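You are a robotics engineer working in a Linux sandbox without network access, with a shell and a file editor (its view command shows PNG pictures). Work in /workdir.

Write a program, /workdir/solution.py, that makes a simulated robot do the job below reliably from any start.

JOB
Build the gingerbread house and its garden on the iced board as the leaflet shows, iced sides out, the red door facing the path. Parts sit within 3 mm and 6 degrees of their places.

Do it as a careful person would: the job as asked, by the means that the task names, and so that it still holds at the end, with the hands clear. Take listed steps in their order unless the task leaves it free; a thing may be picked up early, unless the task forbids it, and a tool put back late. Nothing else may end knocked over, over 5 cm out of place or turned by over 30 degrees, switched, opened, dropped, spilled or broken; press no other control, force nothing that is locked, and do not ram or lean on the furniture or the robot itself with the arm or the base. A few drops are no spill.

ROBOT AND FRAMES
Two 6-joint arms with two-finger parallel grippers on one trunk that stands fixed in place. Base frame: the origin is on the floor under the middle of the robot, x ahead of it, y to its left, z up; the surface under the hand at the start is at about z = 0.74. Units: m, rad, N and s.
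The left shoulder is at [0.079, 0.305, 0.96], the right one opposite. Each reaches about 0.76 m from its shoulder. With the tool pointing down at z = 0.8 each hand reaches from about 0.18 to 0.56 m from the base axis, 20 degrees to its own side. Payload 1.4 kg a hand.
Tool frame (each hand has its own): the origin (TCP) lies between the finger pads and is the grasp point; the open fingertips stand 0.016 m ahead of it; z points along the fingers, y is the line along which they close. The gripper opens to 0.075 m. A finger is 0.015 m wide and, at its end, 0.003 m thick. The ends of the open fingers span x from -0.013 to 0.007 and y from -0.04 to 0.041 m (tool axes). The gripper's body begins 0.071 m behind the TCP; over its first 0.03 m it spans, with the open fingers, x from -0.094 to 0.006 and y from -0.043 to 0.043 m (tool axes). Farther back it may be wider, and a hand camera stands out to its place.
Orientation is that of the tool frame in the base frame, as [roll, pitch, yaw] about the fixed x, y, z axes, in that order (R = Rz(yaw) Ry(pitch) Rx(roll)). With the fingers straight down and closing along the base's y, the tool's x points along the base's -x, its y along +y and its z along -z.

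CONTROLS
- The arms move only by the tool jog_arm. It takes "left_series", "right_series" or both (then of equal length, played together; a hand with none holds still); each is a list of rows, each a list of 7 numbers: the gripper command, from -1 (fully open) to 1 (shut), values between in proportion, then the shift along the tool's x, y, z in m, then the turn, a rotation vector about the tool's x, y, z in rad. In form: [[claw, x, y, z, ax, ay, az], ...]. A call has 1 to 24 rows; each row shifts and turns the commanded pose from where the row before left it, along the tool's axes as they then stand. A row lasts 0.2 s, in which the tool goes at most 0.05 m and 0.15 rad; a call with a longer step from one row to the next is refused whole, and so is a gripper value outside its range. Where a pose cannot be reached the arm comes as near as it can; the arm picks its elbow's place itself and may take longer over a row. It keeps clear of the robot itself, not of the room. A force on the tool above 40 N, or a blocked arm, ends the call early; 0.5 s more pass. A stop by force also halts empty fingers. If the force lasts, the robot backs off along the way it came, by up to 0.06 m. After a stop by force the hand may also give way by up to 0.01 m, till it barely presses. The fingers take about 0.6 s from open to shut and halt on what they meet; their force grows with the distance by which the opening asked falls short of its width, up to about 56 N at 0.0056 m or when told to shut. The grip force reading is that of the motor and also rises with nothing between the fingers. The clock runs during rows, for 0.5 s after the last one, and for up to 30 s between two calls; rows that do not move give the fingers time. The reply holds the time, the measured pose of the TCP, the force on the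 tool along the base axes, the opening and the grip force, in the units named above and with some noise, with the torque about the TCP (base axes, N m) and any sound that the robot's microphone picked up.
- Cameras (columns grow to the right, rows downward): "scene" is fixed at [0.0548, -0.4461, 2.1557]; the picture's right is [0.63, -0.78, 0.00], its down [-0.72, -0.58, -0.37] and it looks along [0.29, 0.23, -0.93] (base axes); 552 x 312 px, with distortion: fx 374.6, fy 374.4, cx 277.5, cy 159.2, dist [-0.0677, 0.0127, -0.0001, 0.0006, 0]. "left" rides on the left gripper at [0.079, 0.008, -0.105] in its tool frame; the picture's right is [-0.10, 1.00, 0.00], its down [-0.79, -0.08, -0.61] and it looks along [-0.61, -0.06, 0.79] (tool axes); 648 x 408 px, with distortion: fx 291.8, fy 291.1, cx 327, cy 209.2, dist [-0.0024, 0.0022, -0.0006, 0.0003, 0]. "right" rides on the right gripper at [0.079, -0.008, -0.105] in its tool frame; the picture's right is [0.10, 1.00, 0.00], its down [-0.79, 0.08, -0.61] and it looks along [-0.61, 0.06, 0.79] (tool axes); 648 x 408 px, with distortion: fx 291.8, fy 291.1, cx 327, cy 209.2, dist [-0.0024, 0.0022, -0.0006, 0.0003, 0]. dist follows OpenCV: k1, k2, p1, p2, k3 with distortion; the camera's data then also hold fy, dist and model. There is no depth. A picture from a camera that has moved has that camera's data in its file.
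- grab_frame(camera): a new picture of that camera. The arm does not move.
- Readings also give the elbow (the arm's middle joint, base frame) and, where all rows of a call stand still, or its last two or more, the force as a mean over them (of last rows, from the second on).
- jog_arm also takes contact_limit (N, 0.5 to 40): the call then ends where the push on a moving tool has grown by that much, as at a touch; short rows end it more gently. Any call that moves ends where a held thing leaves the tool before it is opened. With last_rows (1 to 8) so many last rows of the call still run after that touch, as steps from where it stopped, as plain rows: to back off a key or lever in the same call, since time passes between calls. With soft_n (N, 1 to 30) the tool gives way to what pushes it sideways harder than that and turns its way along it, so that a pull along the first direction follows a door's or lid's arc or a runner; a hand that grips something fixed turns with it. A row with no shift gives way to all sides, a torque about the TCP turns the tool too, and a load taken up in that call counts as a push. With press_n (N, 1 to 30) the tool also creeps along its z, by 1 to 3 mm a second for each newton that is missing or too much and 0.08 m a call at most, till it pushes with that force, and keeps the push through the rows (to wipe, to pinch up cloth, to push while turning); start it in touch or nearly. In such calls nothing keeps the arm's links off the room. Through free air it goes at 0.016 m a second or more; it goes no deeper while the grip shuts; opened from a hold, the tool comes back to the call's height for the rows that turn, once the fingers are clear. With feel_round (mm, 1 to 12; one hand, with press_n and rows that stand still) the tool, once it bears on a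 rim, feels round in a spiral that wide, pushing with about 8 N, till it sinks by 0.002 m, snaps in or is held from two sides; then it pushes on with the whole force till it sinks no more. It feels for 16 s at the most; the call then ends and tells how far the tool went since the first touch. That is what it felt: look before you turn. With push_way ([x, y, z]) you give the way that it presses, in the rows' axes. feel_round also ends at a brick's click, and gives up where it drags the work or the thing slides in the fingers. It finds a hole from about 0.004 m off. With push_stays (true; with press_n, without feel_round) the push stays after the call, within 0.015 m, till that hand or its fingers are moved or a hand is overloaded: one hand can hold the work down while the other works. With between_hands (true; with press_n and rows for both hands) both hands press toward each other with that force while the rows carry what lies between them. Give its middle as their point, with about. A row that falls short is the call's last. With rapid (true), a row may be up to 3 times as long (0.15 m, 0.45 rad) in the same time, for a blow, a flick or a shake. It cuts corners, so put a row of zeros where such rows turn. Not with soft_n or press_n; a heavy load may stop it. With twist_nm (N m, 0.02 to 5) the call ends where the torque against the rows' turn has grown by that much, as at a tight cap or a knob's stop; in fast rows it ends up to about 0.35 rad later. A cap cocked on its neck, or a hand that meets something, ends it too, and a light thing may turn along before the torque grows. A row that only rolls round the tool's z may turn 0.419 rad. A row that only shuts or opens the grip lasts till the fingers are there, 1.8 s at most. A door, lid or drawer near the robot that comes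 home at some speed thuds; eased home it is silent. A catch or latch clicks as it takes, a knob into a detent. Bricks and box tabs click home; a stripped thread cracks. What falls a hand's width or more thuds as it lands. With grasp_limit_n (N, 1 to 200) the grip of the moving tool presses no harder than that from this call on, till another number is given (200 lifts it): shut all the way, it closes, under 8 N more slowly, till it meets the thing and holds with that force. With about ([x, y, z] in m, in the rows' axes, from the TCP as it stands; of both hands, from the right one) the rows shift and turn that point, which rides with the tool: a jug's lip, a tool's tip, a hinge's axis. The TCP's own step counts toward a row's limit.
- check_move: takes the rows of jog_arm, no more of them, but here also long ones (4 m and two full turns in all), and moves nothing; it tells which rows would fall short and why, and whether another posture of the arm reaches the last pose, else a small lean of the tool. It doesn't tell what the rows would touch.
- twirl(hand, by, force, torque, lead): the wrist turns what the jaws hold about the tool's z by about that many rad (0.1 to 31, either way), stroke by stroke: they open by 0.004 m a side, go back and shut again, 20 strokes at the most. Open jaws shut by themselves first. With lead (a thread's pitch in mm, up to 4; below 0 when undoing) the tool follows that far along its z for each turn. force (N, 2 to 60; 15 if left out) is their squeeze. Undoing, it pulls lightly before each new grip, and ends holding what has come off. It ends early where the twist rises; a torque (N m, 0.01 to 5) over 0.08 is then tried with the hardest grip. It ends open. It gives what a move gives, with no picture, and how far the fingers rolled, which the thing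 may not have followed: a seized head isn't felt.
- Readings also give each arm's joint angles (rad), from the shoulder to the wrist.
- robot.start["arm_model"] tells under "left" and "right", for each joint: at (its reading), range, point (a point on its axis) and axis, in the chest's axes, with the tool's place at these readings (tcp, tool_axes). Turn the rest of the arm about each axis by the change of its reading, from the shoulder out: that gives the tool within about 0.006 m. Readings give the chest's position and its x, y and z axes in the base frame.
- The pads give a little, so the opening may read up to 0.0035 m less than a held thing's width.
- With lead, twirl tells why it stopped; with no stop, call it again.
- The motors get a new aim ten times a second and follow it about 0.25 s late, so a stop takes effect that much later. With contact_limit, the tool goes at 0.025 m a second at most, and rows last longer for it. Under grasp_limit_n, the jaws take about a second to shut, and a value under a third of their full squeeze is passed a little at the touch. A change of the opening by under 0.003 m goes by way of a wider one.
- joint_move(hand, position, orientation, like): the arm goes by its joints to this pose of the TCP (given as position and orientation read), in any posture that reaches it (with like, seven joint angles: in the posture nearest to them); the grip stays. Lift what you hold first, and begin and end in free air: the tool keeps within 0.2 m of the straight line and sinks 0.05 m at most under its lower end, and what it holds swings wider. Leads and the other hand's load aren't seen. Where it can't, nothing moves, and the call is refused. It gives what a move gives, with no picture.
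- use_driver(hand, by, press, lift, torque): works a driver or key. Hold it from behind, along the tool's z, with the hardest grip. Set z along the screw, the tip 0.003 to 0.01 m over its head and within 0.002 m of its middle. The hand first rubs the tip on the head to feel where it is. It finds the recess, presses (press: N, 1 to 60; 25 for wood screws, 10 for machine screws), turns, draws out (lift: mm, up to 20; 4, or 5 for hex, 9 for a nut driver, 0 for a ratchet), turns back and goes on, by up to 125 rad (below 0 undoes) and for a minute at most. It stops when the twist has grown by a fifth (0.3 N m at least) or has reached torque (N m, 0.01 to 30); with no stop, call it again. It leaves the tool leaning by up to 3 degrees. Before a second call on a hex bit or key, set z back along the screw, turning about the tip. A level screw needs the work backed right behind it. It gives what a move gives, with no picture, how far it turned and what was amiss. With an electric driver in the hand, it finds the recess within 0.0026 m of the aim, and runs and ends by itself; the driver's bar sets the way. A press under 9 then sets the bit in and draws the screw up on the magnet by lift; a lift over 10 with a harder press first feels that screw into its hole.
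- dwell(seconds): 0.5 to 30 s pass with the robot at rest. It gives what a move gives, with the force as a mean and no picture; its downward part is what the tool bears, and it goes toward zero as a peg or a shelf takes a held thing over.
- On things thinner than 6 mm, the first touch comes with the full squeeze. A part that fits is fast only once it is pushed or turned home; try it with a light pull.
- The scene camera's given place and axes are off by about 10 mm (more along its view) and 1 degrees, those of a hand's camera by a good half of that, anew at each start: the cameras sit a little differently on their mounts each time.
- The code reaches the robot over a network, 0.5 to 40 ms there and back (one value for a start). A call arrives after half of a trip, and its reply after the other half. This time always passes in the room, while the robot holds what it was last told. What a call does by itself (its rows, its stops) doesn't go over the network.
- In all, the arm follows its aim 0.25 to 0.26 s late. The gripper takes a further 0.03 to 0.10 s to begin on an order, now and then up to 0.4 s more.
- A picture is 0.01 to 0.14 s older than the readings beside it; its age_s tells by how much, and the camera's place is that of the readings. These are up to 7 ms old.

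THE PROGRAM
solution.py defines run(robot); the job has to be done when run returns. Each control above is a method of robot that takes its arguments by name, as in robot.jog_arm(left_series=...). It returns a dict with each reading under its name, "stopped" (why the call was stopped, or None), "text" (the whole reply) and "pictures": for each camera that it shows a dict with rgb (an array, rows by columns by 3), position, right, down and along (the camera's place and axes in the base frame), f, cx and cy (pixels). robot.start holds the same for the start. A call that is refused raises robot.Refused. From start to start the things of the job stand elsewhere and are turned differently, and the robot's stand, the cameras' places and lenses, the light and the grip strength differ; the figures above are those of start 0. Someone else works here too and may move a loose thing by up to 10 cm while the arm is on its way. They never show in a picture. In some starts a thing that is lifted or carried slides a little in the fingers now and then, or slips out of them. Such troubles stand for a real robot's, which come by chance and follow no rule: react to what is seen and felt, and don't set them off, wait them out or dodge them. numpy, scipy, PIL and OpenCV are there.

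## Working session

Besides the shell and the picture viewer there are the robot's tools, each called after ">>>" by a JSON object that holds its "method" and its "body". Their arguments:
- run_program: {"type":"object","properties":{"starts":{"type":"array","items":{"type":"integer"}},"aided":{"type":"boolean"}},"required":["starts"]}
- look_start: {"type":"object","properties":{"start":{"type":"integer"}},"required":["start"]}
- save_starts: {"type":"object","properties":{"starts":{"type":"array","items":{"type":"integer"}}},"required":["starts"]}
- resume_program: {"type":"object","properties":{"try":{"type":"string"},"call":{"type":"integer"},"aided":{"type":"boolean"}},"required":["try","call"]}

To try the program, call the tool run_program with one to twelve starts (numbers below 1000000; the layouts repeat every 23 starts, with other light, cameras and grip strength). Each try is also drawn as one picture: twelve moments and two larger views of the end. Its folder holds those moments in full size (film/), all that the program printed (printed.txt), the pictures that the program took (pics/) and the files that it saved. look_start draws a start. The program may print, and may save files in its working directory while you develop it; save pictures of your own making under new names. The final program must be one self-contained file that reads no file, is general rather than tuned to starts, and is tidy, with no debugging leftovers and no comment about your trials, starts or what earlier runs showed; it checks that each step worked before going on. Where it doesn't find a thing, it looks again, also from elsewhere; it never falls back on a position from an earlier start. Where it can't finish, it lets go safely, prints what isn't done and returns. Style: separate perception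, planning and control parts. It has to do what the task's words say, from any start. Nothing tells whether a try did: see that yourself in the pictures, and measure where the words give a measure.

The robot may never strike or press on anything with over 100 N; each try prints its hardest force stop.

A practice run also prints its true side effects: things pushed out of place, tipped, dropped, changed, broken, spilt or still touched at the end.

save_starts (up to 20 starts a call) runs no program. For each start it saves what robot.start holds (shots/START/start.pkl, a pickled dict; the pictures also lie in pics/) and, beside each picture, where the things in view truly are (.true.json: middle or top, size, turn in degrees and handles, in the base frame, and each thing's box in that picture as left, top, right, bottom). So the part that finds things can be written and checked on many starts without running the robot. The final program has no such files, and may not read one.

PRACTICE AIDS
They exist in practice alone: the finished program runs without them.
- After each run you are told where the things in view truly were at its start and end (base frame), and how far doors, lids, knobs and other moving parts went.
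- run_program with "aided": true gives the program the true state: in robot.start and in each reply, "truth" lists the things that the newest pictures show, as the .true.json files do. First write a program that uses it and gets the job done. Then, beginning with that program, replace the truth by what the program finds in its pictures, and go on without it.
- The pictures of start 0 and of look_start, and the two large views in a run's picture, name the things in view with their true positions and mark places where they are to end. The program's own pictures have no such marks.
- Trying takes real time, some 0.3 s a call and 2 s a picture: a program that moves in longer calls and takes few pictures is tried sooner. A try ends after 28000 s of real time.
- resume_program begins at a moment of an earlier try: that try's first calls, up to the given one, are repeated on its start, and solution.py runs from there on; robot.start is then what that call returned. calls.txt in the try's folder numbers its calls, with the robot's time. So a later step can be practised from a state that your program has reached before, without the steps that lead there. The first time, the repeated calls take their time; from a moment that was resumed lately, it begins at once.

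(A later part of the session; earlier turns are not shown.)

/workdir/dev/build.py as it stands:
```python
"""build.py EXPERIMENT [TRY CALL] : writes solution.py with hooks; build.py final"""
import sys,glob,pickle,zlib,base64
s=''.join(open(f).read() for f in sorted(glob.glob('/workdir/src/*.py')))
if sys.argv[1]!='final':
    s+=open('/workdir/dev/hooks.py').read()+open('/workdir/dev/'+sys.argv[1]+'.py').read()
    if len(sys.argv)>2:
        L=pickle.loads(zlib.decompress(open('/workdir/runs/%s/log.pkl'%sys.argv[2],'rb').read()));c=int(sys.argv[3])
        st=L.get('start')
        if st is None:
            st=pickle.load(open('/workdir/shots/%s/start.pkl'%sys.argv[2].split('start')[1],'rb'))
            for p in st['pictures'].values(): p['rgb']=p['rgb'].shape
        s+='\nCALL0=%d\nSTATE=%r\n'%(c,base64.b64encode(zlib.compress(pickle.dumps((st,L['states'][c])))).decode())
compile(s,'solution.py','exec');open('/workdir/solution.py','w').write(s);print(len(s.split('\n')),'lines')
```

```bash
cd /workdir && cat src/30_kit.py
```

```text
# ============================================================================
# The kit: its pieces, their places in the racks and on the board
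# ============================================================================
# A piece stands in its x-z plane with its iced side towards -y. The board's and
# the racks' frames lie in the middle of their tops, x to the right, y away.

THICK = 6.7
SLOT = 7.7
STRIPE = 9.19
TENON = 11.3
APEX = 107.8
SWEET = (2.37, 2.2)
BOARD_Z, RACK_Z = 0.765, 0.758


def slab(shape, x0, z0, x1, z1, lean=0.0):
    shape.block((x0, -THICK / 2, z0), (x1, THICK / 2, z1), lean * DEG)


def gable_shape(door):
    def on_slope(run, rise):
        return (run + rise) * 0.5 ** 0.5, APEX + (rise - run) * 0.5 ** 0.5

    shape = Shape()
    shape.panel(mirrored([
        (25, -TENON), (25, 0), (57.8, 0), (57.8, APEX - 57.8), (47.1, APEX - 47.1), (47.1, 28.8),
        (37.5, 28.8), (37.5, APEX - 37.5), on_slope(37.15, 0), on_slope(37.15, 6), on_slope(35.9, 11.5),
        on_slope(25.3, 11.5), on_slope(24.05, 6), on_slope(24.05, 0), (0, APEX)]))
    shape.pipe([(-31.4, 69.3), (0, 100.5), (31.4, 69.3)], 1.6, 1.6)
    if door:
        doorway = np.r_[[(13, 3.5)], arc(0, 29.9, 13, None, 0, 180, 9), [(-13, 3.5)]]
        shape.ice(doorway, "red")
        shape.pipe(doorway, 2.1, 1.6)
        shape.pipe(arc(0, 68.35, 9.05, None, 0, 359.9, 13), 3.2, 1.9, "green")
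        for k, paint in enumerate(("red", "green", "yellow", "red")):
            for side in (-1, 1):
                shape.sweet(side * 23.5, 10 + 11.9 * k, paint, *SWEET)
        shape.sweet(7.05, 19.3, "yellow", 2, 2.2)
    else:
        shape.ice(arc(0, 48.05, 16.1, count=18), "pane")
        for line in (arc(0, 48.05, 16.1, None, 0, 359.9, 19),
                     [(-16.1, 48.05), (16.1, 48.05)], [(0, 31.95), (0, 64.15)]):
            shape.pipe(line, 2.1, 1.6)
        for k in range(-2, 3):
            shape.sweet(12.1 * k, 13.7, "icing", *SWEET)
    slab(shape, -57.8, 0, 57.8, 28.8)
    slab(shape, -37.5, 28.8, 37.5, APEX - 37.5)
    peak = APEX * 0.5 ** 0.5
    slab(shape, -peak, peak - 53, 53 - peak, peak, 45)
    slab(shape, 24 - peak, peak, 37.2 - peak, peak + 11.5, 45)
    slab(shape, peak - 37.2, peak, peak - 24, peak + 11.5, -45)
    slab(shape, -57.8, 28.8, -47.1, 60)
    slab(shape, 47.1, 28.8, 57.8, 60)
    slab(shape, -25, -TENON, 25, 0)
    return shape.finish()


def wall_shape():
    shape = Shape()
    shape.panel(mirrored([(35.6, 0), (35.6, 31.5), (44.9, 31.5), (44.9, 0), (55.9, 0), (55.9, 58)]))
    for x in (-16.15, 16.15):
        shape.ice(rectangle(x - 8.9, 18.2, x + 8.9, 37.8), "pane")
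        for k in (-1, 0, 1):
            shape.pipe([(x + 8.9 * k, 17.5), (x + 8.9 * k, 38.5)], 2.1, 1.6)
            shape.pipe([(x - 9.6, 28 + 9.8 * k), (x + 9.6, 28 + 9.8 * k)], 2.1, 1.6)
    slab(shape, -55.9, 0, 55.9, 58)
    return shape.finish()


def roof_shape():
    shape = Shape()
    shape.panel(rectangle(-62, 0, 62, 88), [rectangle(35.2 * k, 49.2, 45.3 * k, 65.6) for k in (-1, 1)])
    for z, paint, count in ((79.7, "green", 6), (62.55, "red", 3), (44.5, "yellow", 6),
                            (29.6, "green", 6), (15.2, "red", 6)):
        for x in 19.16 * (np.arange(count) - (count - 1) / 2):
            shape.pipe(arc(x, z, 9.85, 10.0, 180, 360, 7), 1.6, 1.6)
            shape.sweet(x, z - 2.2, paint, *SWEET)
    slab(shape, -62, 0, 62, 88)
    return shape.finish()


def tree_shape(crown, paint, sweets, sweet_paints):
    shape = Shape()
    height = crown[-1][1]
    shape.panel(mirrored([(8, -TENON), (8, 0)] + crown[:-1] + [(1.45, height)]))
    shape.ice(inset(mirrored(crown[:-1] + [(0, height + 2.4)]), 1.6), paint)
    for (x, z), sweet_paint in zip(sweets, itertools.cycle(sweet_paints)):
        shape.sweet(x, z, sweet_paint, *SWEET)
    for (wide, low), (_, high) in zip(crown[::2], crown[1::2]):
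        slab(shape, -wide, low, wide, (low + high) / 2)
        slab(shape, -0.7 * wide, (low + high) / 2, 0.7 * wide, high)
    slab(shape, -8, -TENON, 8, 0)
    return shape.finish()


def fence_shape():
    shape = Shape()
    shape.panel(mirrored([(18, -TENON), (18, 0), (30, 0), (30, 24.6), (22.5, 32.35),
                          (15, 24.6), (7.5, 32.35), (0, 24.6)]))
    for z in (8.7, 19.8):
        shape.pipe([(-27.2, z), (27.2, z)], 1.6, 1.6)
    for k in (-3, -1, 1, 3):
        shape.pipe([(7.55 * k, 3.7), (7.55 * k, 28.5)], 2.1, 1.6)
    slab(shape, -30, 0, 30, 32.4)
    slab(shape, -18, -TENON, 18, 0)
    return shape.finish()


def cane_shape():
    shape = Shape()
    angle = np.r_[0, np.linspace(0, np.pi, 9), np.pi]
    sides = np.c_[np.cos(angle), 0 * angle, -np.sin(angle)]
    hubs = np.c_[np.full(11, 10.06), np.zeros(11), np.r_[-12, np.full(9, 52.1), 50.2]]
    shape.candy(hubs - 10.06 * sides, sides, 3.85, 16.3)
    shape.block((-3.9, -3.9, -12), (3.9, 3.9, 50))
    shape.block((-3.9, -3.9, 50), (24, 3.9, 66))
    return shape.finish()


def stick_shape():
    shape = Shape()
    shape.candy(np.array([(-60, 0, 0), (60, 0, 0)]), [(0, 0, -1)] * 2, 5.4, 17.2)
    shape.block((-60, -5.4, -5.4), (60, 5.4, 5.4))
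    return shape.finish()


def socket(kind, x, y):
    """Outline of the hole that a piece stands in."""
    if kind == "cane":
        return arc(x, y, 4.2, count=14)
    half = {"gable": 25.8, "wall": 56.5, "roof": 62.6, "tree": 8.5, "fence": 18.6}[kind.split()[-1]]
    return rectangle(x - half, y - SLOT / 2, x + half, y + SLOT / 2)


def board_shape():
    shape = Shape()
    shape.box((-137, -122, -25), (137, 122, -13), "slate")
    shape.loft([lying(rectangle(i - 125, i - 110, 125 - i, 110 - i), z)
                for i, z in ((0, -13), (0, -1.55), (1.55, 0))], "snow")
    shape.block((-125, -110, -13), (125, 110, 0))
    for place in leaflet_steps():
        if place.kind not in ("wall", "roof", "stick"):
            shape.face([lying(socket(place.kind, *place.pose[:2, 3] / MM), 0.05)], "hole")
    for k in range(6):
        shape.face([lying(arc(3 * (-1) ** k, -21 - 15.57 * k, 5.8, count=14), 0.4)], "button")
    return shape.finish()


def rack_shape(name):
    shape, half_length = Shape(), 145 if name == "panel rack" else 120
    shape.box((-half_length, -75, -18), (half_length, 75, 0), "wood")
    for kind, seat in RACKS[name]:
        if kind != "stick":
            shape.face([lying(socket(kind, *seat[:2, 3] / MM), 0.05)], "slot")
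    for x in (-40, 40) if name == "garden rack" else ():
        for near, far, top in ((40.9, 45.9, 13), (45.9, 58.9, 8.2), (58.9, 63.9, 13)):
            shape.box((x - 4, near, 0), (x + 4, far, top), "wood")
    return shape.finish()


def leaflet_shape():
    shape = Shape()
    shape.box((-200, -1, 0), (200, 1, 286), "snow", solid=False)
    shape.block((-210, -5, 0), (210, 40, 296))
    return shape.finish()


def at(x, y, z=0.0, yaw=0.0):
    return shift(x * MM, y * MM, z * MM) @ turn(z=yaw * DEG)


def roof_place(side):
    return at(0, 35.55, APEX, 90 * side) @ turn(x=-45 * DEG) @ at(0, -THICK / 2, -88)


SHAPES = {
    "door gable": gable_shape(True), "window gable": gable_shape(False),
    "wall": wall_shape(), "roof": roof_shape(), "stick": stick_shape(),
    "cane": cane_shape(), "fence": fence_shape(),
    "tall tree": tree_shape(
        [(26.4, 0), (10.3, 29.1), (20.1, 29.1), (6, 54.1), (13.2, 54.1), (0, 78.4)], "green",
        [(0, 60.5), (5.8, 40.8), (-6.7, 36), (0, 23.5), (10.6, 11.6), (-11.9, 9.5)], ("yellow", "red")),
    "small tree": tree_shape(
        [(20.7, 0), (8.3, 21.4), (15.9, 21.4), (4.9, 40), (10.4, 40), (0, 57.8)], "icing",
        [(0, 45.3), (4.7, 30.9), (-5.4, 27.3), (0, 18.2), (8.5, 9.3), (-9.7, 7.5)], ("blue",))}

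JOINTS = {kind: np.array(spots) * MM for kind, spots in {  # where a piece meets the others
    "door gable": [(-25, 0, -TENON), (25, 0, -TENON)], "window gable": [(-25, 0, -TENON), (25, 0, -TENON)],
    "wall": [(-40, 0, 15), (40, 0, 15)], "roof": [(-40, 0, 57), (40, 0, 57)],
    "stick": [(-50, 0, 0), (50, 0, 0)], "cane": [(0, 0, -12)], "fence": [(-18, 0, -TENON), (18, 0, -TENON)],
    "tall tree": [(-8, 0, -TENON), (8, 0, -TENON)], "small tree": [(-8, 0, -TENON), (8, 0, -TENON)]}.items()}

CANDY = ("cane", "stick")

HOUSE = {  # the height at which the gables hold each part of the house
    "door gable": 0.0, "window gable": 0.0, "wall": 0.03, "roof": 0.09, "stick": 0.09}

RACKS = {
    "panel rack": [
        ("door gable", at(-71.4, 54.2, 0.5)), ("window gable", at(71.4, 54.2, 0.5)),
        ("roof", at(-71.4, 0, -11.5)), ("roof", at(71.4, 0, -11.5)),
        ("wall", at(-71.4, -54.2, -12)), ("wall", at(71.4, -54.2, -12))],
    "garden rack": [
        ("tall tree", at(-77.5, 2.3)), ("small tree", at(-3.5, 2.3)),
        ("fence", at(-79.8, -51.8, 0.5)), ("fence", at(-1.4, -51.8, 0.5)),
        ("cane", at(52.7, -52, -1.3) @ turn(y=0.05)), ("cane", at(62.7, 2, -1.3) @ turn(y=0.05)),
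        ("stick", at(0, 52.4, 13.6))]}


class Place:
    """Where a piece goes on the board or in a rack, and the straight way by which it gets there."""

    def __init__(self, support, name, kind, pose, way=(0, 0, 1), depth=TENON, mouth=None):
        self.support, self.name, self.kind, self.pose = support, name, kind, pose
        self.way = np.array(way) / norm(way)
        self.depth = depth * MM  # this far back along its way, the piece is clear of all
        self.mouth = (mouth or depth) * MM  # and from here on it is guided
        self.drop = 0.006 if kind == "stick" else 0.0  # a groove leaves no room for the fingers
        self.loose = kind in ("roof", "stick")  # these are not centred by what they rest on
        self.piece = None
        self.upright, self.lean = self, 0.0

    def ways_in(self):
        """A gable that the hand cannot hold upright over its slot may go in leaning."""
        leans = (12, 15, 18) if "gable" in self.kind and self.support.name == "board" else ()
        return [self] + [self.leaning(lean * DEG) for lean in leans]

    def leaning(self, lean):
        """This place, with the piece wedged in the mouth of its slot and leaning towards the robot."""
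        sunk, foot = (SLOT - THICK * np.cos(lean)) / np.sin(lean) + 1, shifts(self.pose[:3, 3])
        pose = (foot @ at(0, 0.3 - SLOT / 2) @ turn(x=lean) @ at(0, THICK / 2, TENON - sunk)
                @ inverse(foot) @ self.pose)
        place = Place(self.support, self.name, self.kind, pose, pose[:3, 2], sunk)
        place.upright, place.lean = self, lean
        return place

    def turned(self, yaw):
        return Place(self.support, self.name, self.kind, shifts(self.pose[:3, 3]) @ turn(z=yaw))

    def poses(self):
        """All poses, alike to look at, in which the piece may be let go."""
        pose = shifts(self.way * self.drop) @ self.pose
        if self.kind != "stick":
            return pose[None]
        return np.array([pose @ turn(z=flip) @ turn(x=roll * DEG)
                         for flip in (0, np.pi) for roll in range(0, 360, 15)])

    def miss(self, piece):
        """From where the middle of a piece belongs to where it is, in the support's axes."""
        return apply(inverse(self.support.pose), piece.middle) - apply(self.pose, piece.shape.middle)

    def holds(self, piece, tolerance=0.003):
        pose = inverse(self.support.pose) @ piece.pose
        turned = norm(offset(self.pose, pose)[3:])
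        if self.kind == "stick":
            turned = np.arccos(min(abs(self.pose[:3, 0] @ pose[:3, 0]), 1))
        return piece.name == self.kind and norm(self.miss(piece)) < tolerance and turned < tolerance * 35

    def props(self, piece):
        """Whether the piece is a gable that has its foot in this place and leans towards the robot."""
        pose, feet = inverse(self.support.pose) @ piece.pose, JOINTS[self.kind]
        return (piece.name == self.kind and "gable" in self.kind and pose[1, 2] < -2 * DEG
                and np.abs(apply(pose, feet) - apply(self.pose, feet)).max() < 0.009)

    def bears(self, piece):
        """Whether the piece is down in this place, if not quite true."""
        return self.props(piece) or self.holds(piece, 0.007) and self.miss(piece) @ self.way < 0.0025


def leaflet_steps(board=None):
    return [Place(board, *step) for step in (
        ("back gable", "window gable", at(0, 75.8, 0, 180)),
        ("front gable", "door gable", at(0, -4.7)),
        ("left wall", "wall", at(-42.25, 35.55, 0, -90), (0, 0, 1), 71, 29.5),
        ("right wall", "wall", at(42.25, 35.55, 0, 90), (0, 0, 1), 71, 29.5),
        ("left roof", "roof", roof_place(-1), (-1, 0, 1)),
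        ("right roof", "roof", roof_place(1), (1, 0, 1)),
        ("ridge", "stick", at(0, 35.55, 115.4, 90), (0, 0, 1), 2),
        ("left cane", "cane", at(-34.25, -54.05, -1, 180)),
        ("right cane", "cane", at(34.25, -54.05, -1)),
        ("left tree", "tall tree", at(-88.6, -45)),
        ("right tree", "small tree", at(88.6, -45)),
        ("left fence", "fence", at(-58.25, -92.3)),
        ("right fence", "fence", at(58.25, -92.3)))]


def finger_shape(side):
    """A finger in the tool's axes; the inside of its tip lies at y = 0."""
    shape = Shape()
    z = np.array([-44.6, -32.9, -15.1, 13.8])
    front, back = np.full(4, 8.5), np.array([-65.2, -48.4, -33.1, -5.2])
    inner, outer = (z[-1] - z) * 0.057, np.array([20.3, 15.6, 7.9, 2.4])
    a, b, c, d = (np.c_[x, side * y, z] for x, y in
                  ((front, inner), (front, outer), (back, outer), (back, inner)))
    faces = [np.r_[b, a[::-1]], np.r_[a, d[::-1]], [a[-1], b[-1], c[-1], d[-1]]]
    faces += [[p[i], p[i + 1], q[i + 1], q[i]] for p, q in ((c, b), (d, c)) for i in range(3)]
    for face in faces:
        shape.face([np.array(face)[::side]], "metal")

    def span(x0, x1, y0, y1, z0, z1):
        return (x0, min(side * y0, side * y1), z0), (x1, max(side * y0, side * y1), z1)

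    shape.box(*span(-92, 9.5, 1, 26.5, -70, -43.7), "hidden")
    shape.box(*span(-92, 9.5, -33.5, 27.5, -77.5, -69), "hidden", solid=False)
    shape.block(*span(-6, 8.5, 0, 5, 2, 15.5))
    shape.block(*span(-17, 8.5, 1, 8.5, -14, 2))
    shape.block(*span(-32, 8.5, 2, 14, -28, -14))
    shape.block(*span(-48, 8.5, 2, 20, -44, -28))
    shape.block(*span(-15, -1, 0.5, 8, -35, 6.5), 44 * DEG)
    shape.block(*span(-11, 5, 2, 20, -85, -35), 48 * DEG)
    return shape.finish()


def palm_shape():
    """The gripper's body, its motor and its camera."""
    shape = Shape()
    shape.box((-94, -48, -101), (7, 48, -75), "hidden")
    shape.box((-75, -31, -205), (-13, 31, -101), "hidden")
    shape.box((-13, -14, -135), (68, 14, -105), "hidden")
    shape.box((68, -22, -132), (100, 22, -98), "hidden")
    return shape.finish()


def wake_shape():
    """The room behind a hand: for its wrist however bent, and for drawing back."""
    shape = Shape()
    shape.box((-119, -75, -300), (31, 75, -130), "hidden")
    shape.block((-94, -48, -130), (7, 48, -101))
    shape.block((31, -24, -192), (104, 24, -96))
    return shape.finish()


def link_shapes():
    """Upper arm, forearm and wrist; the robot wants extra room round the elbow."""
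    upper, fore, wrist = Shape(), Shape(), Shape()
    upper.box((-35, -40, -35), (35, 40, 299), "hidden")
    fore.box((-35, -35, 5), (275, 35, 95), "hidden")
    fore.block((-75, -75, -50), (75, 75, 135))
    wrist.box((-31, -35, -40), (105, 35, 80), "hidden")
    return [shape.finish() for shape in (upper, fore, wrist)]
```

```bash
cd /workdir && cat dev/hooks.py dev/x1.py; cat dev/fit.py dev/calls.py dev/truth.py dev/pic.py dev/sub.py
```

```text
# ---- development hooks (not part of the final program) ----
import pickle,time,zlib,base64,traceback
np.set_printoptions(precision=2,suppress=True,linewidth=190)
class Spy:
    def __init__(s,robot):
        s.robot=robot;s.start=robot.start;s.Refused=robot.Refused;s.n=0;s.log=[];s.truth=robot.start.get('truth');s.pics=0;s.t=0
    def __getattr__(s,name):
        f=getattr(s.robot,name)
        def call(**kw):
            s.n+=1;r=f(**kw)
            if r.get('truth'): s.truth=r['truth']
            s.t=r.get('time',s.t)
            k={a:b for a,b in r.items() if a!='pictures'}
            k['pictures']={c:{a:b for a,b in p.items() if a!='rgb'} for c,p in (r.get('pictures') or {}).items()}
            for c,p in (r.get('pictures') or {}).items(): p['call']=s.n+CALL0;p['cam']=c;s.pics+=1
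            s.log.append((name,kw,k))
            if r.get('stopped'): print('  !! call',s.n+CALL0,'STOPPED',r['stopped'])
            for line in r.get('text','').split('\n'):
                if any(w in line.lower() for w in ('sound','heard','thud','click','crack','short','reach','clear')) and name!='check_move': print('  !! call',s.n+CALL0,line[:300])
            return r
        return call
CALL0=0;SPY=None;B=None;FITS=[];STATES={}
def all_bodies(W): return [W.overhead,W.board,W.leaflet]+W.racks+W.pieces+[b for a in W.arms for b in [a.tool,a.camera]+a.fingers]
def get_state(B):
    W=B.world;L=all_bodies(W);T=L+[a.flaws for a in W.arms];ix=lambda b:None if b is None else T.index(b)
    plain=lambda o:{k:copy.deepcopy(v) for k,v in vars(o).items() if isinstance(v,(np.ndarray,float,int,bool,np.floating))}
    return dict(bodies=[(b.local.copy(),ix(b.parent)) for b in L],unknown=[ix(b) for b in W.unknown],slots=[(ix(t),r) for t,r in W.belief.slots.items()],cov=W.belief.covariance.copy(),
      arms=[(plain(a),a.flaws.values.copy(),ix(a.held),plain(B.drives[a])) for a in W.arms],places=[ix(p.piece) for p in W.places])
def set_state(B,S):
    W=B.world;L=all_bodies(W);T=L+[a.flaws for a in W.arms];at_=lambda i:None if i is None else T[i]
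    for b,(l,p) in zip(L,S['bodies']): b.local=l.copy();b.parent=at_(p)
    W.unknown=[T[i] for i in S['unknown']];W.belief.slots={T[i]:r for i,r in S['slots']};W.belief.covariance=S['cov'].copy()
    for a,(p,f,h,d) in zip(W.arms,S['arms']): vars(a).update(copy.deepcopy(p));a.flaws.values=f.copy();a.held=at_(h);vars(B.drives[a]).update(copy.deepcopy(d))
    for p,i in zip(W.places,S['places']): p.piece=at_(i)
def mark(tag='',quiet=False):
    STATES[SPY.n+CALL0]=get_state(B)
    if not quiet: print('== call %d t=%.0f real=%.0f %s'%(SPY.n+CALL0,SPY.t,time.time()-T0,tag),flush=True)
_V=View.__init__
def _vi(s,picture,camera,bodies): _V(s,picture,camera,bodies);s.call=(picture.get('call',0),camera.name.split()[0])
View.__init__=_vi
_F=Fit.__init__;STAGE={ROUGH:'R',NORMAL:'N',FINE:'F'}
def _fi(s,belief,views,wanted,stages=NORMAL):
    L=all_bodies(B.world) if B else None
    if B: S=get_state(B);S['cov']=S['cov'][np.triu_indices(len(S['cov']))].astype(np.float32)
    if B: FITS.append(dict(state=S,views=[v.call for v in views],wanted=[L.index(b) for b in wanted],stages=stages))
    _F(s,belief,views,wanted,stages)
    if not B: return
    ag=['%s %d/%.2f'%(b.name,*s.agreement([b])) for b in wanted if s.agreement([b])[0]>10]
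    mv=['%s %.1f/%.0f'%(b.name,norm(p[:3])*1e3,norm(p[3:])*1e3) for b,p in zip(s.free,s.step.reshape(-1,6)) if norm(p[:3])>7e-4 or norm(p[3:])>0.012]
    LAST[0]=('   fit%d %s %s: %s | %s'%(len(FITS)-1,STAGE.get(stages,'?'),' '.join('%d%s'%(c,n[0]) for c,n in FITS[-1]['views']),', '.join(ag),', '.join(mv)))
    if VERBOSE: print(LAST[0])
Fit.__init__=_fi
LAST=[''];_M=Eyes.match
def _ma(s,*a,**k):
    r=_M(s,*a,**k)
    if not r: print('   REJECTED' if VERBOSE else 'REJ'+LAST[0])
    return r
Eyes.match=_ma
_G=Drive.glide
def _gl(s,*goals,**k):
    goal=goals[-1];e0=goal[:3,3]-s.arm.tool.pose[:3,3];q0=s.arm.joints;want=s.arm.solve(goal)-s.arm.solve(s.arm.tool.pose)
    r=_G(s,*goals,**k);e=s.arm.tool.pose[:3,3]-goal[:3,3]
    if SEAT[0] and k.get('pace')==0.004: _note(B,'peck',SEAT[0].misses())
    if VERBOSE>1: print('   glide%d %s by %s left %s rot %.0f | dq %s miss %s'%(SPY.n+CALL0,s.arm.name[0],np.round(e0*1e3,1),np.round(e*1e3,1),norm(offset(goal,s.arm.tool.pose)[3:])*1e3,np.round(want*1e3).astype(int),np.round((s.arm.joints-q0-want)*1e3).astype(int)))
    return r
Drive.glide=_gl
def _note(s,word,m):
    arm=next((a for a in s.world.arms if a.held),None)
    c=m.mean(axis=0)*1e3;d=(m[-1]-m[0])*500
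    print(' %s%s(%.1f %.1f %.1f%s)'%(word[0] if word!='placed' else word,SPY.n+CALL0 if word!='hover' else '',*c,'' if norm(d)<.5 else ' ~%.1f'%norm(d)),end='\n' if word=='placed' else '' if word!='peck' else 'F%.0f'%norm(SPY.log[-1][2][arm.name+'_force']))
_ME=Builder.measure
def _me(s,seating): _ME(s,seating);_note(s,'seen',seating.misses())
Builder.measure=_me
_LO=Builder.lower;SEAT=[None]
def _lo(s,seating,f):
    SEAT[0]=seating
    try: return _LO(s,seating,f)
    finally: SEAT[0]=None
Builder.lower=_lo
_CK=Builder.check
def _ck(s,place,c):
    piece=place.piece;_CK(s,place,c);_note(s,'placed',place.miss(piece)[None])
Builder.check=_ck
_PLAN=Builder.plan
def _plan(s,place): s.route=_PLAN(s,place);return s.route
Builder.plan=_plan
_P=Drive.pinch
def _pi(s,w,f):
    r=_P(s,w,f)
    if not r or not (8<s.arm.squeeze<60 if f else 3.2<s.arm.squeeze<11): print('   %d pinch %s %.1f -> %.1f mm %.1f N'%(SPY.n+CALL0,s.arm.name,w*1e3,s.arm.opening*1e3,s.arm.squeeze))
    return r
Drive.pinch=_pi
def _wrap(name):
    f=getattr(Builder,name)
    def g(s,*a):
        if name in('take','hand_over','insert'): print(' > %s%s %.1f %s'%(name,'' if s.route.place in s.world.places else ' VIA',s.route.cost,' '.join(desc(*h) for h in s.route.holds[(name!='take'):3 if name=='take' else 2])))
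        else: print(' > %d %s %s'%(SPY.n+CALL0,name,a[0].name if a else ''),np.round(offset(a[0].pose,a[1])*1e3) if name=='shove' else '')
        try: return f(s,*a)
        finally: mark('',True)
    setattr(Builder,name,g)
for _n in ('take','hand_over','insert','search','locate','inspect','adjust','shove','stand_up','set_down'): _wrap(_n)
_EI=Builder.ease_in
def _ei(s,seating): print(' EASE',end='');_EI(s,seating)
Builder.ease_in=_ei
_T=Eyes.track
def _tr(s,views,piece,*a):
    l0=piece.local;n=len(FITS);r=_T(s,views,piece,*a);d=offset(inverse(l0),inverse(piece.local))*1e3
    if not r: print('   TRACK FAILED',LAST[0])
    elif norm(d[:3])>3 or norm(d[3:])>60: print('   SLID fit%d'%n,np.round(d).astype(int))
    return r
Eyes.track=_tr
_CH=Builder.inspect
def _ch(s):
    had=[p for p in s.world.places if p.piece];_CH(s)
    print('   misses',' '.join('%s(%.1f %.1f %.1f)'%(p.name,*p.miss(p.piece)*1e3) for p in s.world.places if p.piece))
    for p in had:
        if not p.piece: print('   UNPLACED',p.name,LAST[0])
Builder.inspect=_ch
_RV=Eyes.review
def _rv(s,views):
    r=_RV(s,views)
    if not r or min(r.values())<0.55: print('   REVIEW',LAST[0])
    return r
Eyes.review=_rv
VERBOSE=1;STATE=None
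def desc(a,g):
    P=g.poses;v=lambda x:''.join('%+d'%round(10*c) for c in x);return '%s(w%.0f %.0f,%.0f z%s y%s c%.1f)'%(a.name[0],g.widths*1e3,P[0,3]*1e3,P[2,3]*1e3,v(P[:3,2]),v(P[:3,1]),g.costs)
def run(robot):
    global SPY,B,T0
    T0=time.time();SPY=Spy(robot)
    import sys,io
    out=sys.stdout;buf=sys.stdout=io.StringIO()
    try: _run(robot)
    finally:
        sys.stdout=out;t=buf.getvalue();open('notes.txt','w').write(t)
        keep=[l[:150] for l in t.split('\n') if any(w in l for w in ('Trying','SLID','UNPLACED','MISSING','!!','Error','end;','FAILED'))]
        print('\n'.join(keep[:6]+keep[6:][-5:]))
def _run(robot):
    global B
    if STATE:
        SPY.start,state=pickle.loads(zlib.decompress(base64.b64decode(STATE)));SPY.t=robot.start.get('time',0)
        for p in SPY.start['pictures'].values(): p['rgb']=np.zeros(p['rgb'],np.uint8)
    START=dict(SPY.start,pictures={c:dict(p,rgb=p['rgb'].shape) for c,p in SPY.start['pictures'].items()})
    B=Builder(SPY)
    if STATE: set_state(B,state)
    try: main(B)
    except Exception: print(traceback.format_exc())
    mark('end; pictures %d'%SPY.pics)
    print('MISSING',B.undone(),'cpu %.0f'%time.process_time())
    open('log.pkl','wb').write(zlib.compress(pickle.dumps(dict(log=SPY.log,fits=FITS,states=STATES,call0=CALL0,start=START))))
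_RL=Builder.release
def _rl(s,seating): _RL(s,seating);mark(seating.place.name)
Builder.release=_rl

def main(B):
    if STATE: B.survey=lambda:None
    B.build();B.tidy_up()
VERBOSE=0
"""fit.py RUN fitindex... : photo, model, overlay for each view"""
exec(open('/workdir/dev/replay.py').read())
R=Replay(sys.argv[1]);ims=[]
for i in sys.argv[2:]:
    F=R.fit(int(i))
    for e in F.edges:
        v=e.view.but(bodies=R.W.bodies());o=overlay(e,1)
        ims+=[o,synth(v)]
mont(ims,2,'tmp/a.png')
"""calls.py RUN c0 c1 : per call, commanded and measured shift of the tool (mm), force, opening"""
import sys,pickle,zlib,glob,numpy as np
from scipy.spatial.transform import Rotation as Ro
L=pickle.loads(zlib.decompress(open(sorted(glob.glob('/workdir/runs/%s*'%sys.argv[1]))[0]+'/log.pkl','rb').read()))
c0,c1=int(sys.argv[2]),int(sys.argv[3]);prev=L['start'];cmd={};I=lambda v:' '.join('%d'%round(x) for x in v)
for h in('left','right'): cmd[h]=(np.array(prev[h+'_position']),Ro.from_euler('xyz',prev[h+'_orientation']))
for i,(n,kw,k) in enumerate(L['log']):
    c=i+1+L['call0']
    if n=='joint_move':
        cmd[kw['hand']]=(np.array(kw['position']),Ro.from_euler('xyz',kw['orientation']))
        if c0<=c<=c1: print(c,'SYNC',I(np.array(kw['position'])*1e3),'->',I(np.array(k[kw['hand']+'_position'])*1e3))
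        prev=k;continue
    if n!='jog_arm':
        if c0<=c<=c1: print(c,'pic',kw['camera'][0],end='; ')
        continue
    h='left' if 'left_series' in kw else 'right';p,R=cmd[h]
    for r in kw[h+'_series']: p=p+R.apply(r[1:4]);R=R*Ro.from_rotvec(r[4:])
    m=np.array(k[h+'_position']);cmd[h]=(m,Ro.from_euler('xyz',k[h+'_orientation'])) if k['stopped'] else (p,R)
    if c0<=c<=c1: print(c,h[0],'n%d'%len(kw[h+'_series']),'at',I(m*1e3),'by',I((m-prev[h+'_position'])*1e3),'lag',I((p-m)*1e3),'F',I(k[h+'_force']),'w%.1f/%.1f'%(k[h+'_grip_width']*1e3,k[h+'_finger_force']))
    prev=k
"""truth.py RUN name c0 c1 : truth of a thing over calls"""
import sys,pickle,zlib,glob,numpy as np
L=pickle.loads(zlib.decompress(open(sorted(glob.glob('/workdir/runs/%s*'%sys.argv[1]))[0]+'/log.pkl','rb').read()))
for c in range(int(sys.argv[3]),int(sys.argv[4])+1):
    n,kw,k=L['log'][c-1-L['call0']]
    T=[(np.round(np.array(t['centre'])*1e3,1).tolist(),t.get('yaw'),t.get('tilt')) for t in (k.get('truth') or []) if sys.argv[2] in t['name']]
    g=' '.join('%s %s w%.1f f%.1f'%(a[0],np.round(np.array(k[a+'_position'])*1e3).astype(int),k[a+'_grip_width']*1e3,k[a+'_finger_force']) for a in ('left','right') if a+'_position' in k and (a+'_series' in kw))
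    print(c,n[:4],kw.get('camera',''),g,T,(k.get('stopped') or '')[:60])
"""pic.py RUN cols scale call[:cam][:x0,y0,x1,y1] ... -> tmp/a.png ; calls are hook call numbers"""
import os
if os.path.exists("/workdir/tmp/a.png"): os.remove("/workdir/tmp/a.png")
import sys,glob,json,cv2,numpy as np,re
sys.path.insert(0,'/workdir/tmp')
from mont import mont
import pickle,zlib
def pics_of(run):
    d=sorted(glob.glob('/workdir/runs/%s*'%run))[0]
    L=pickle.loads(zlib.decompress(open(d+'/log.pkl','rb').read()))
    fs=[f for f in sorted(glob.glob(d+'/pics/*.png'),key=lambda f:int(f.split('/')[-1].split('_')[0])) if not f.split('/')[-1].startswith('000_')]
    calls=[(i+1+L['call0'],kw['camera']) for i,(n,kw,k) in enumerate(L['log']) if n=='grab_frame']
    fs=fs[len(fs)-len(calls):] if calls else []
    P={c:f for (c,cam),f in zip(calls,fs)}
    for (c,cam),f in zip(calls,fs): assert cam in f,(c,cam,f)
    return d,L,P
if __name__=='__main__':
    d,L,P=pics_of(sys.argv[1]);ims=[];lab=[]
    for a in sys.argv[4:]:
        p=a.split(':');f=P[int(p[0])];I=cv2.imread(f)
        if 'scene' not in f: I=np.ascontiguousarray(I[::-1,::-1])
        if len(p)>1: x0,y0,x1,y1=map(int,p[1].split(','));I=I[y0:y1,x0:x1]
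        ims.append(I);lab.append(p[0]+f.split('_')[-1][0])
    mont(ims,int(sys.argv[2]),'/workdir/tmp/a.png',float(sys.argv[3]),lab)
def sub(f,a,b):
    import glob
    f=glob.glob('/workdir/src/%s*'%f)[0] if f[0].isdigit() else f
    s=open(f).read();assert s.count(a)==1,(f,a[:60],s.count(a));open(f,'w').write(s.replace(a,b))
```

```bash
cd /workdir && python3 dev/build.py x1
```

```text
3167 lines
```

>>> {"method": "run_program", "body": {"starts": [108,111], "aided": true}}

```text
start 108: the program ran to its end; ended at 747 s after 436 calls; force stops 0; side effects: none; picture: runs/055_start108/film.png
truly, at the start (base frame, m): gingerbread door gable middle [0.564, 0.227, 0.806], turned -113.0 degrees; gingerbread window gable middle [0.509, 0.096, 0.806], turned -113.0 degrees; gingerbread side wall middle [0.465, 0.269, 0.775], turned -113.0 degrees; gingerbread side wall middle [0.41, 0.138, 0.775], turned -113.0 degrees; gingerbread roof panel middle [0.515, 0.248, 0.79], turned -113.0 degrees; gingerbread roof panel middle [0.46, 0.117, 0.79], turned -113.0 degrees; peppermint stick middle [0.553, -0.478, 0.771], turned 3.0 degrees; tall gingerbread tree middle [0.499, -0.403, 0.791], turned -87.0 degrees; small gingerbread tree middle [0.502, -0.477, 0.781], turned -87.0 degrees; gingerbread fence middle [0.445, -0.403, 0.769], turned -87.0 degrees; gingerbread fence middle [0.449, -0.481, 0.769], turned -87.0 degrees; candy cane middle [0.452, -0.546, 0.784], turned -87.0 degrees; candy cane middle [0.506, -0.553, 0.784], turned -87.0 degrees; wall panel rack middle [0.487, 0.182, 0.749], turned -113.0 degrees; garden piece rack middle [0.501, -0.481, 0.755], turned -87.0 degrees
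truly, at the end (base frame, m): gingerbread door gable middle [0.55, -0.15, 0.815], turned -90.0 degrees; gingerbread window gable middle [0.63, -0.15, 0.815], turned 90.0 degrees; gingerbread side wall middle [0.59, -0.192, 0.795], turned 0.0 degrees; gingerbread side wall middle [0.591, -0.108, 0.795], turned -180.0 degrees; gingerbread roof panel middle [0.589, -0.184, 0.845], turned 0.0 degrees; gingerbread roof panel middle [0.59, -0.116, 0.845], turned -180.0 degrees; peppermint stick middle [0.592, -0.15, 0.88], turned 89.0 degrees; tall gingerbread tree middle [0.502, -0.403, 0.791], turned -87.0 degrees; small gingerbread tree middle [0.506, -0.477, 0.781], turned -87.0 degrees; gingerbread fence middle [0.448, -0.404, 0.769], turned -87.0 degrees; gingerbread fence middle [0.453, -0.482, 0.769], turned -87.0 degrees; candy cane middle [0.401, -0.274, 0.75], turned 100.0 degrees; candy cane middle [0.512, -0.553, 0.784], turned -86.0 degrees
   SLID fit84 [  1   0  -9  -2 -64 -11]
   SLID fit110 [  -1    2    0  117    0 -117]
  !! call 411 STOPPED stopped in row 24 (right hand): the held thing left the tool; the commanded pose is now the measured one
  !! call 411 heard: thud
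Trying again: a piece has slipped out of the fingers.
Trying again: no way to bring the left cane to its place.
Trying again: no way to bring the left cane to its place.
Trying again: no way to bring the left cane to its place.
Trying again: no way to bring the left cane to its place.
== call 436 t=747 real=860 end; pictures 136
MISSING ['left cane', 'right cane', 'left tree', 'right tree', 'left fence', 'right fence'] cpu 97

start 111: the program ran to its end; ended at 1171 s after 744 calls; force stops 0; side effects: none; picture: runs/055_start111/film.png
truly, at the start (base frame, m): gingerbread door gable middle [0.476, 0.324, 0.806], turned -105.0 degrees; gingerbread window gable middle [0.439, 0.187, 0.806], turned -105.0 degrees; gingerbread side wall middle [0.372, 0.353, 0.775], turned -105.0 degrees; gingerbread side wall middle [0.334, 0.216, 0.775], turned -105.0 degrees; gingerbread roof panel middle [0.424, 0.338, 0.79], turned -105.0 degrees; gingerbread roof panel middle [0.386, 0.202, 0.79], turned -105.0 degrees; peppermint stick middle [0.574, -0.386, 0.771], turned -4.0 degrees; tall gingerbread tree middle [0.529, -0.305, 0.791], turned -94.0 degrees; small gingerbread tree middle [0.524, -0.379, 0.781], turned -94.0 degrees; gingerbread fence middle [0.475, -0.3, 0.769], turned -94.0 degrees; gingerbread fence middle [0.47, -0.377, 0.769], turned -94.0 degrees; candy cane middle [0.466, -0.442, 0.784], turned -94.0 degrees; candy cane middle [0.519, -0.456, 0.784], turned -94.0 degrees; wall panel rack middle [0.405, 0.27, 0.749], turned -105.0 degrees; garden piece rack middle [0.522, -0.383, 0.755], turned -94.0 degrees; iced house board middle [0.555, -0.05, 0.753], turned -90.0 degrees
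truly, at the end (base frame, m): gingerbread door gable middle [0.55, -0.05, 0.814], turned -90.0 degrees; gingerbread window gable middle [0.63, -0.05, 0.814], turned 90.0 degrees; gingerbread side wall middle [0.59, -0.092, 0.795], turned 0.0 degrees; gingerbread side wall middle [0.589, -0.009, 0.795], turned -180.0 degrees; gingerbread roof panel middle [0.59, -0.085, 0.845], turned 0.0 degrees; gingerbread roof panel middle [0.59, -0.016, 0.845], turned -180.0 degrees; peppermint stick middle [0.59, -0.05, 0.88], turned -90.0 degrees; tall gingerbread tree middle [0.51, 0.038, 0.799], turned -91.0 degrees; small gingerbread tree middle [0.51, -0.138, 0.789], turned -90.0 degrees; gingerbread fence middle [0.463, 0.008, 0.777], turned -90.0 degrees; gingerbread fence middle [0.463, -0.107, 0.777], turned -90.0 degrees; candy cane middle [0.501, -0.005, 0.792], turned 89.0 degrees; candy cane middle [0.501, -0.095, 0.792], turned -90.0 degrees; wall panel rack middle [0.405, 0.27, 0.749], turned -105.0 degrees
   SLID fit75 [-4  0 -2 -1 -5 -6]
   SLID fit122 [   1   -3   -1 -147    5  151]
   SLID fit147 [-1  0  3  5 57  4]
== call 744 t=1171 real=1368 end; pictures 244
MISSING [] cpu 111
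```

```bash
cd /workdir && tail -32 runs/055_start108/notes.txt | cut -c1-260; python3 dev/calls.py 055_start108 395 416
```

```text
 s244(-2.8 1.2 41.6) p245(-1.2 -1.3 21.1)F0 p246(-0.6 -0.3 10.8)F0 p247(0.1 -1.0 -0.8)F2 s249(0.1 -0.2 0.0) placed253(-0.0 0.4 0.2)
== call 253 t=434 real=530 right wall
 > take 1.0 r(w7 -6,77 z-7+0-7 y+0-10+0 c0.6)
 > insert 0.2 
 s281(-11.6 0.4 13.1) p282(-2.6 0.2 2.6)F1 p283(0.8 0.2 0.5)F2 s285(0.4 0.4 1.8) s288(0.2 0.9 1.8) s291(-0.8 0.9 1.5) s294(-1.0 0.3 0.9) placed298(-1.3 0.4 0.3)
== call 298 t=491 real=594 left roof
 > take 7.3 l(w7 1,73 z-3+0-10 y+0+10+0 c0.3) r(w7 -66,47 z+10+0-3 y+0+10+0 c2.7)
 > hand_over 6.9 r(w7 -66,47 z+10+0-3 y+0+10+0 c2.7)
   SLID fit84 [  1   0  -9  -2 -64 -11]
 > insert 0.2 
 s343(13.8 -0.2 10.0 ~0.6) p344(2.8 -0.2 0.7)F1 s346(2.0 0.4 0.8) p347(1.4 1.4 0.5)F1 s349(1.2 1.7 0.3) s352(1.0 -0.5 0.4) placed356(0.8 -0.7 -0.1)
== call 356 t=579 real=691 right roof
 > take 1.9 r(w11 11,12 z+7+0-7 y+0+10+0 c1.3)
 > insert 0.4 
   SLID fit110 [  -1    2    0  117    0 -117]
 s384(0.7 0.4 12.0) p385(0.4 0.7 2.0)F1 s387(-0.2 0.9 2.2) placed391(-0.2 0.9 -0.3)
== call 391 t=632 real=747 ridge
 > take VIA 7.3 r(w8 -0,32 z+0+0-10 y+0+10+0 c1.8)
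 > insert VIA 4.7 
  !! call 411 STOPPED stopped in row 24 (right hand): the held thing left the tool; the commanded pose is now the measured one
  !! call 411 heard: thud
Trying again: a piece has slipped out of the fingers.
 > 413 search cane 
Trying again: no way to bring the left cane to its place.
Trying again: no way to bring the left cane to its place.
Trying again: no way to bring the left cane to its place.
Trying again: no way to bring the left cane to its place.
Trying again: no way to bring the left cane to its place.
Trying again: no way to bring the left cane to its place.
Trying again: no way to bring the left cane to its place.
== call 436 t=747 real=860 end; pictures 136
MISSING ['left cane', 'right cane', 'left tree', 'right tree', 'left fence', 'right fence'] cpu 97
395 r n2 at 432 -520 896 by 2 -1 2 lag 0 1 -1 F -2 1 -1 w21.9/0.1
396 pic r; 397 r n11 at 458 -531 836 by 26 -11 -60 lag 2 -3 -6 F -2 1 2 w21.9/0.1
398 pic r; 399 r n3 at 461 -532 837 by 3 -1 2 lag -1 3 -6 F -2 2 -1 w21.9/0.1
400 r n3 at 459 -535 836 by -2 -3 -1 lag 1 -1 3 F -1 0 0 w21.9/0.0
401 r n6 at 458 -530 790 by -2 4 -47 lag 3 4 -5 F -3 1 0 w21.9/0.1
402 pic r; 403 r n3 at 460 -530 791 by 3 0 1 lag 5 3 4 F 2 -2 -1 w21.9/0.1
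404 r n3 at 461 -528 790 by 1 2 -1 lag 5 3 5 F 2 -1 0 w21.9/0.1
405 r n3 at 460 -529 789 by -1 0 0 lag 4 1 5 F 2 -2 -1 w21.9/0.1
406 r n2 at 459 -529 790 by -1 -1 1 lag 3 1 -1 F 1 -2 1 w6.7/45.4
407 r n4 at 460 -528 795 by 1 1 4 lag 4 -1 10 F 2 -2 -1 w6.7/45.5
408 r n4 at 459 -528 805 by -1 0 10 lag 3 1 8 F 3 -2 0 w6.7/45.7
409 r n4 at 461 -529 813 by 2 -1 9 lag 4 1 10 F 1 -1 0 w6.7/45.9
410 l n20 at 276 366 1127 by -250 397 170 lag -3 2 2 F 0 -1 -2 w74.8/0.1
411 r n24 at 309 -362 1111 by -152 168 297 lag 7 3 2 F 0 0 0 w3.3/0.0
412 SYNC 276 365 1127 -> 276 365 1127
413 SYNC 309 -362 1111 -> 309 -362 1111
414 r n11 at 232 -374 921 by -77 -12 -190 lag 1 1 -2 F 0 1 1 w3.3/0.1
415 r n2 at 232 -373 921 by 0 0 0 lag 2 -1 1 F -1 0 -1 w75.2/0.0
416 pic r; 
```

```bash
cd /workdir && grep -n "take" runs/055_start108/notes.txt | cut -c1-200; echo; grep -n "take" runs/055_start111/notes.txt | cut -c1-200| head -6; grep -l "left the tool" runs/*/notes.txt runs/*/printed.txt 2>/dev/null | tr '\n' ' '
```

```text
5: > take VIA 23.7 l(w7 54,27 z-3+0-10 y+0-10+0 c1.5) r(w7 -58,38 z+7+0-7 y+0+10+0 c17.4)
15: > take 6.3 r(w7 21,82 z-10+0-3 y+0-10+0 c1.1) l(w7 -31,62 z+10+0-3 y+0+10+0 c0.6)
22: > take 7.2 r(w7 -18,62 z-7+0-7 y+0-10+0 c5.7)
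26: > take 15.3 l(w7 40,44 z-5+0-9 y+0-10+0 c0.6) r(w7 -61,25 z+9+0-5 y+0+10+0 c10.5)
31: > take 1.0 r(w7 -6,77 z-7+0-7 y+0-10+0 c0.6)
35: > take 7.3 l(w7 1,73 z-3+0-10 y+0+10+0 c0.3) r(w7 -66,47 z+10+0-3 y+0+10+0 c2.7)
41: > take 1.9 r(w11 11,12 z+7+0-7 y+0+10+0 c1.3)
46: > take VIA 7.3 r(w8 -0,32 z+0+0-10 y+0+10+0 c1.8)

5: > take VIA 17.9 l(w7 31,36 z-5+0-9 y+0+10+0 c0.4) r(w7 -25,54 z+9+0-5 y+0+10+0 c13.1)
15: > take 6.3 l(w7 -27,61 z+3+0-10 y+0+10+0 c1.2) r(w7 32,66 z-9+0-5 y+0+10+0 c0.7)
20: > take 9.6 r(w7 61,41 z-9+0-5 y+0-10+0 c2.7)
24: > take 21.7 r(w7 42,54 z-9+0-5 y+0-10+0 c4.9) l(w7 10,11 z-7+0+7 y+0-10+0 c0.1) r(w7 18,62 z+7+0-7 y+0+10+0 c7.0)
32: > take 1.0 r(w7 -6,77 z-7+0-7 y+0-10+0 c0.7)
38: > take 7.3 l(w7 1,73 z-3+0-10 y+0+10+0 c0.3) r(w7 -66,47 z+10+0-3 y+0+10+0 c2.8)
runs/039_start2/notes.txt runs/039_start21/notes.txt runs/040_start11/notes.txt runs/040_start2/notes.txt runs/040_start22/notes.txt runs/041_start23/notes.txt runs/041_start26/notes.txt runs/041_start30/notes.txt runs/041_start39/notes.txt runs/041_start45/notes.txt runs/042_start23/notes.txt runs/042_start34/notes.txt runs/042_start50/notes.txt runs/046_start23/notes.txt runs/046_start34/notes.txt runs/046_start39/notes.txt runs/048_start35/notes.txt runs/048_start49/notes.txt runs/051_start1/notes.txt runs/051_start16/notes.txt runs/051_start17/notes.txt runs/055_start108/notes.txt runs/039_start2/printed.txt runs/039_start21/printed.txt runs/040_start11/printed.txt runs/040_start2/printed.txt runs/041_start23/printed.txt runs/041_start26/printed.txt runs/041_start30/printed.txt runs/041_start39/printed.txt runs/041_start45/printed.txt runs/042_start23/printed.txt runs/042_start34/printed.txt runs/042_start50/printed.txt runs/046_start23/printed.txt runs/046_start34/printed.txt runs/046_start39/printed.txt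 runs/048_start49/printed.txt runs/051_start1/printed.txt runs/051_start16/printed.txt runs/051_start17/printed.txt runs/055_start108/printed.txt 
```

```bash
cd /workdir && ls dev tmp | tr '\n' ' ' | cut -c1-2500; echo; grep -l "grasp_limit_n" runs/*/solution.py | tr '\n' ' '; echo; grep -il "broke\|crack\|shatter" runs/*/printed.txt runs/*/notes.txt 2>/dev/null | tr '\n' ' '
```

```text
dev: D.json base.py bot.py build.py calls.py eng.py err.py ex1.py ex2.py ex3.py ex4.py fit.py grip.py hooks.py joints.py kit0.py kit1.py layouts.py lib.py mont.py moves.py path.py pic.py plot.py replay.py sub.py truth.py view.py x1.py x2.py x3.py x4.py x5.py x6.py x7.py x8.py x9.py  tmp: a.png all.txt b.png bb.py c.png c1.py c2.py c3.py c4.py c5.py c6.py c7.py c7_039_start2.pkl c7_039_start21.pkl c8.py d1.py e1.py e2.py e3.py ed1.py ed2.py ed3.py ed4.py ed5.py ed6.py ed7.py ed8.py ed9.py final_054.py fix.pkl found.pkl found_all.pkl g1.py g2.py g3.py h1.py k1.py k10.py k11.py k2.py k3.py k4.py k5.py k6.py k7.py k8.py k8a.txt k8b.txt k9.py leaf.pkl lp.pkl m1.py mont.py q1.py q2.py q3.py q4.py q5.py r1.py r2.py r3.py rp.pkl s1.py s2.py s3.py s4.py s5.py src_041 src_049 src_051 src_053 src_054 t.py t10.py t2.py t3.py t4.py t5.py t6.py t7.py t8.py t9.py thin.txt u1.py u2.py u3.py u4.py u4a.txt u4b.txt u5.py v1.py v2.py v3.py v4.py v5.py v6.py v7.py v8.py v9.py w1.py w2.py w3.py 

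runs/008_start2/solution.py runs/009_start2/solution.py runs/011_start2/solution.py runs/013_start2/solution.py runs/014_start2/solution.py runs/015_start2/solution.py runs/020_start2/solution.py runs/021_start2/solution.py runs/042_start23/solution.py runs/042_start26/solution.py runs/042_start34/solution.py runs/042_start47/solution.py runs/042_start50/solution.py runs/044_start23/solution.py runs/044_start34/solution.py runs/044_start50/solution.py 
runs/016_start2/printed.txt 
```

```bash
cd /workdir && for f in $(grep -l "left the tool" runs/*/notes.txt); do echo "$f: $(grep -B6 'left the tool' $f | grep -o '> [a-z_]* \(VIA\)\?' | tail -1) $(grep -c 'left the tool' $f) slips=$(grep -c 'slipped' $f) $(grep 'search' $f | head -2 | tr '\n' ' ') $(grep 'heard' $f | head -2 | tr '\n' ' ')"; done | cut -c1-200
```

```text
runs/039_start2/notes.txt: > insert  14 slips=0  
runs/039_start21/notes.txt: > insert  2 slips=0  
runs/040_start11/notes.txt: > hand_over  2 slips=0  
runs/040_start2/notes.txt: > take  2 slips=0  
runs/040_start22/notes.txt: > insert  1 slips=0  > search roof  
runs/041_start23/notes.txt: > take  1 slips=0    !! call 93 heard: crash 
runs/041_start26/notes.txt: > insert  1 slips=1  > search stick    !! call 482 heard: thud 
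runs/041_start30/notes.txt: > insert  1 slips=1  > search window gable  
runs/041_start39/notes.txt: > hand_over  1 slips=0    !! call 63 heard: crash 
runs/041_start45/notes.txt: > take  2 slips=1  > search stick  
runs/042_start23/notes.txt: > locate  1 slips=0    !! call 24 heard: crash 
runs/042_start34/notes.txt: > locate  2 slips=0    !! call 35 heard: crash   !! call 62 heard: crash 
runs/042_start50/notes.txt: > locate  1 slips=0    !! call 39 heard: crash 
runs/046_start23/notes.txt: > locate  1 slips=0    !! call 31 heard: crash   !! call 70 heard: crash 
runs/046_start34/notes.txt:  1 slips=0    !! call 25 heard: crash   !! call 42 heard: crash 
runs/046_start39/notes.txt: > locate  1 slips=0    !! call 24 heard: crash   !! call 45 heard: crash 
runs/048_start35/notes.txt: > insert  1 slips=1  > 800 search cane   > 831 search cane   
runs/048_start49/notes.txt: > hand_over  1 slips=1  > 385 search stick     !! call 385 heard: thud 
runs/051_start1/notes.txt: > insert  1 slips=0  
runs/051_start16/notes.txt: > take  1 slips=0  
runs/051_start17/notes.txt: > take  1 slips=0  
runs/055_start108/notes.txt: > insert VIA 1 slips=1  > 413 search cane     !! call 411 heard: thud 
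```

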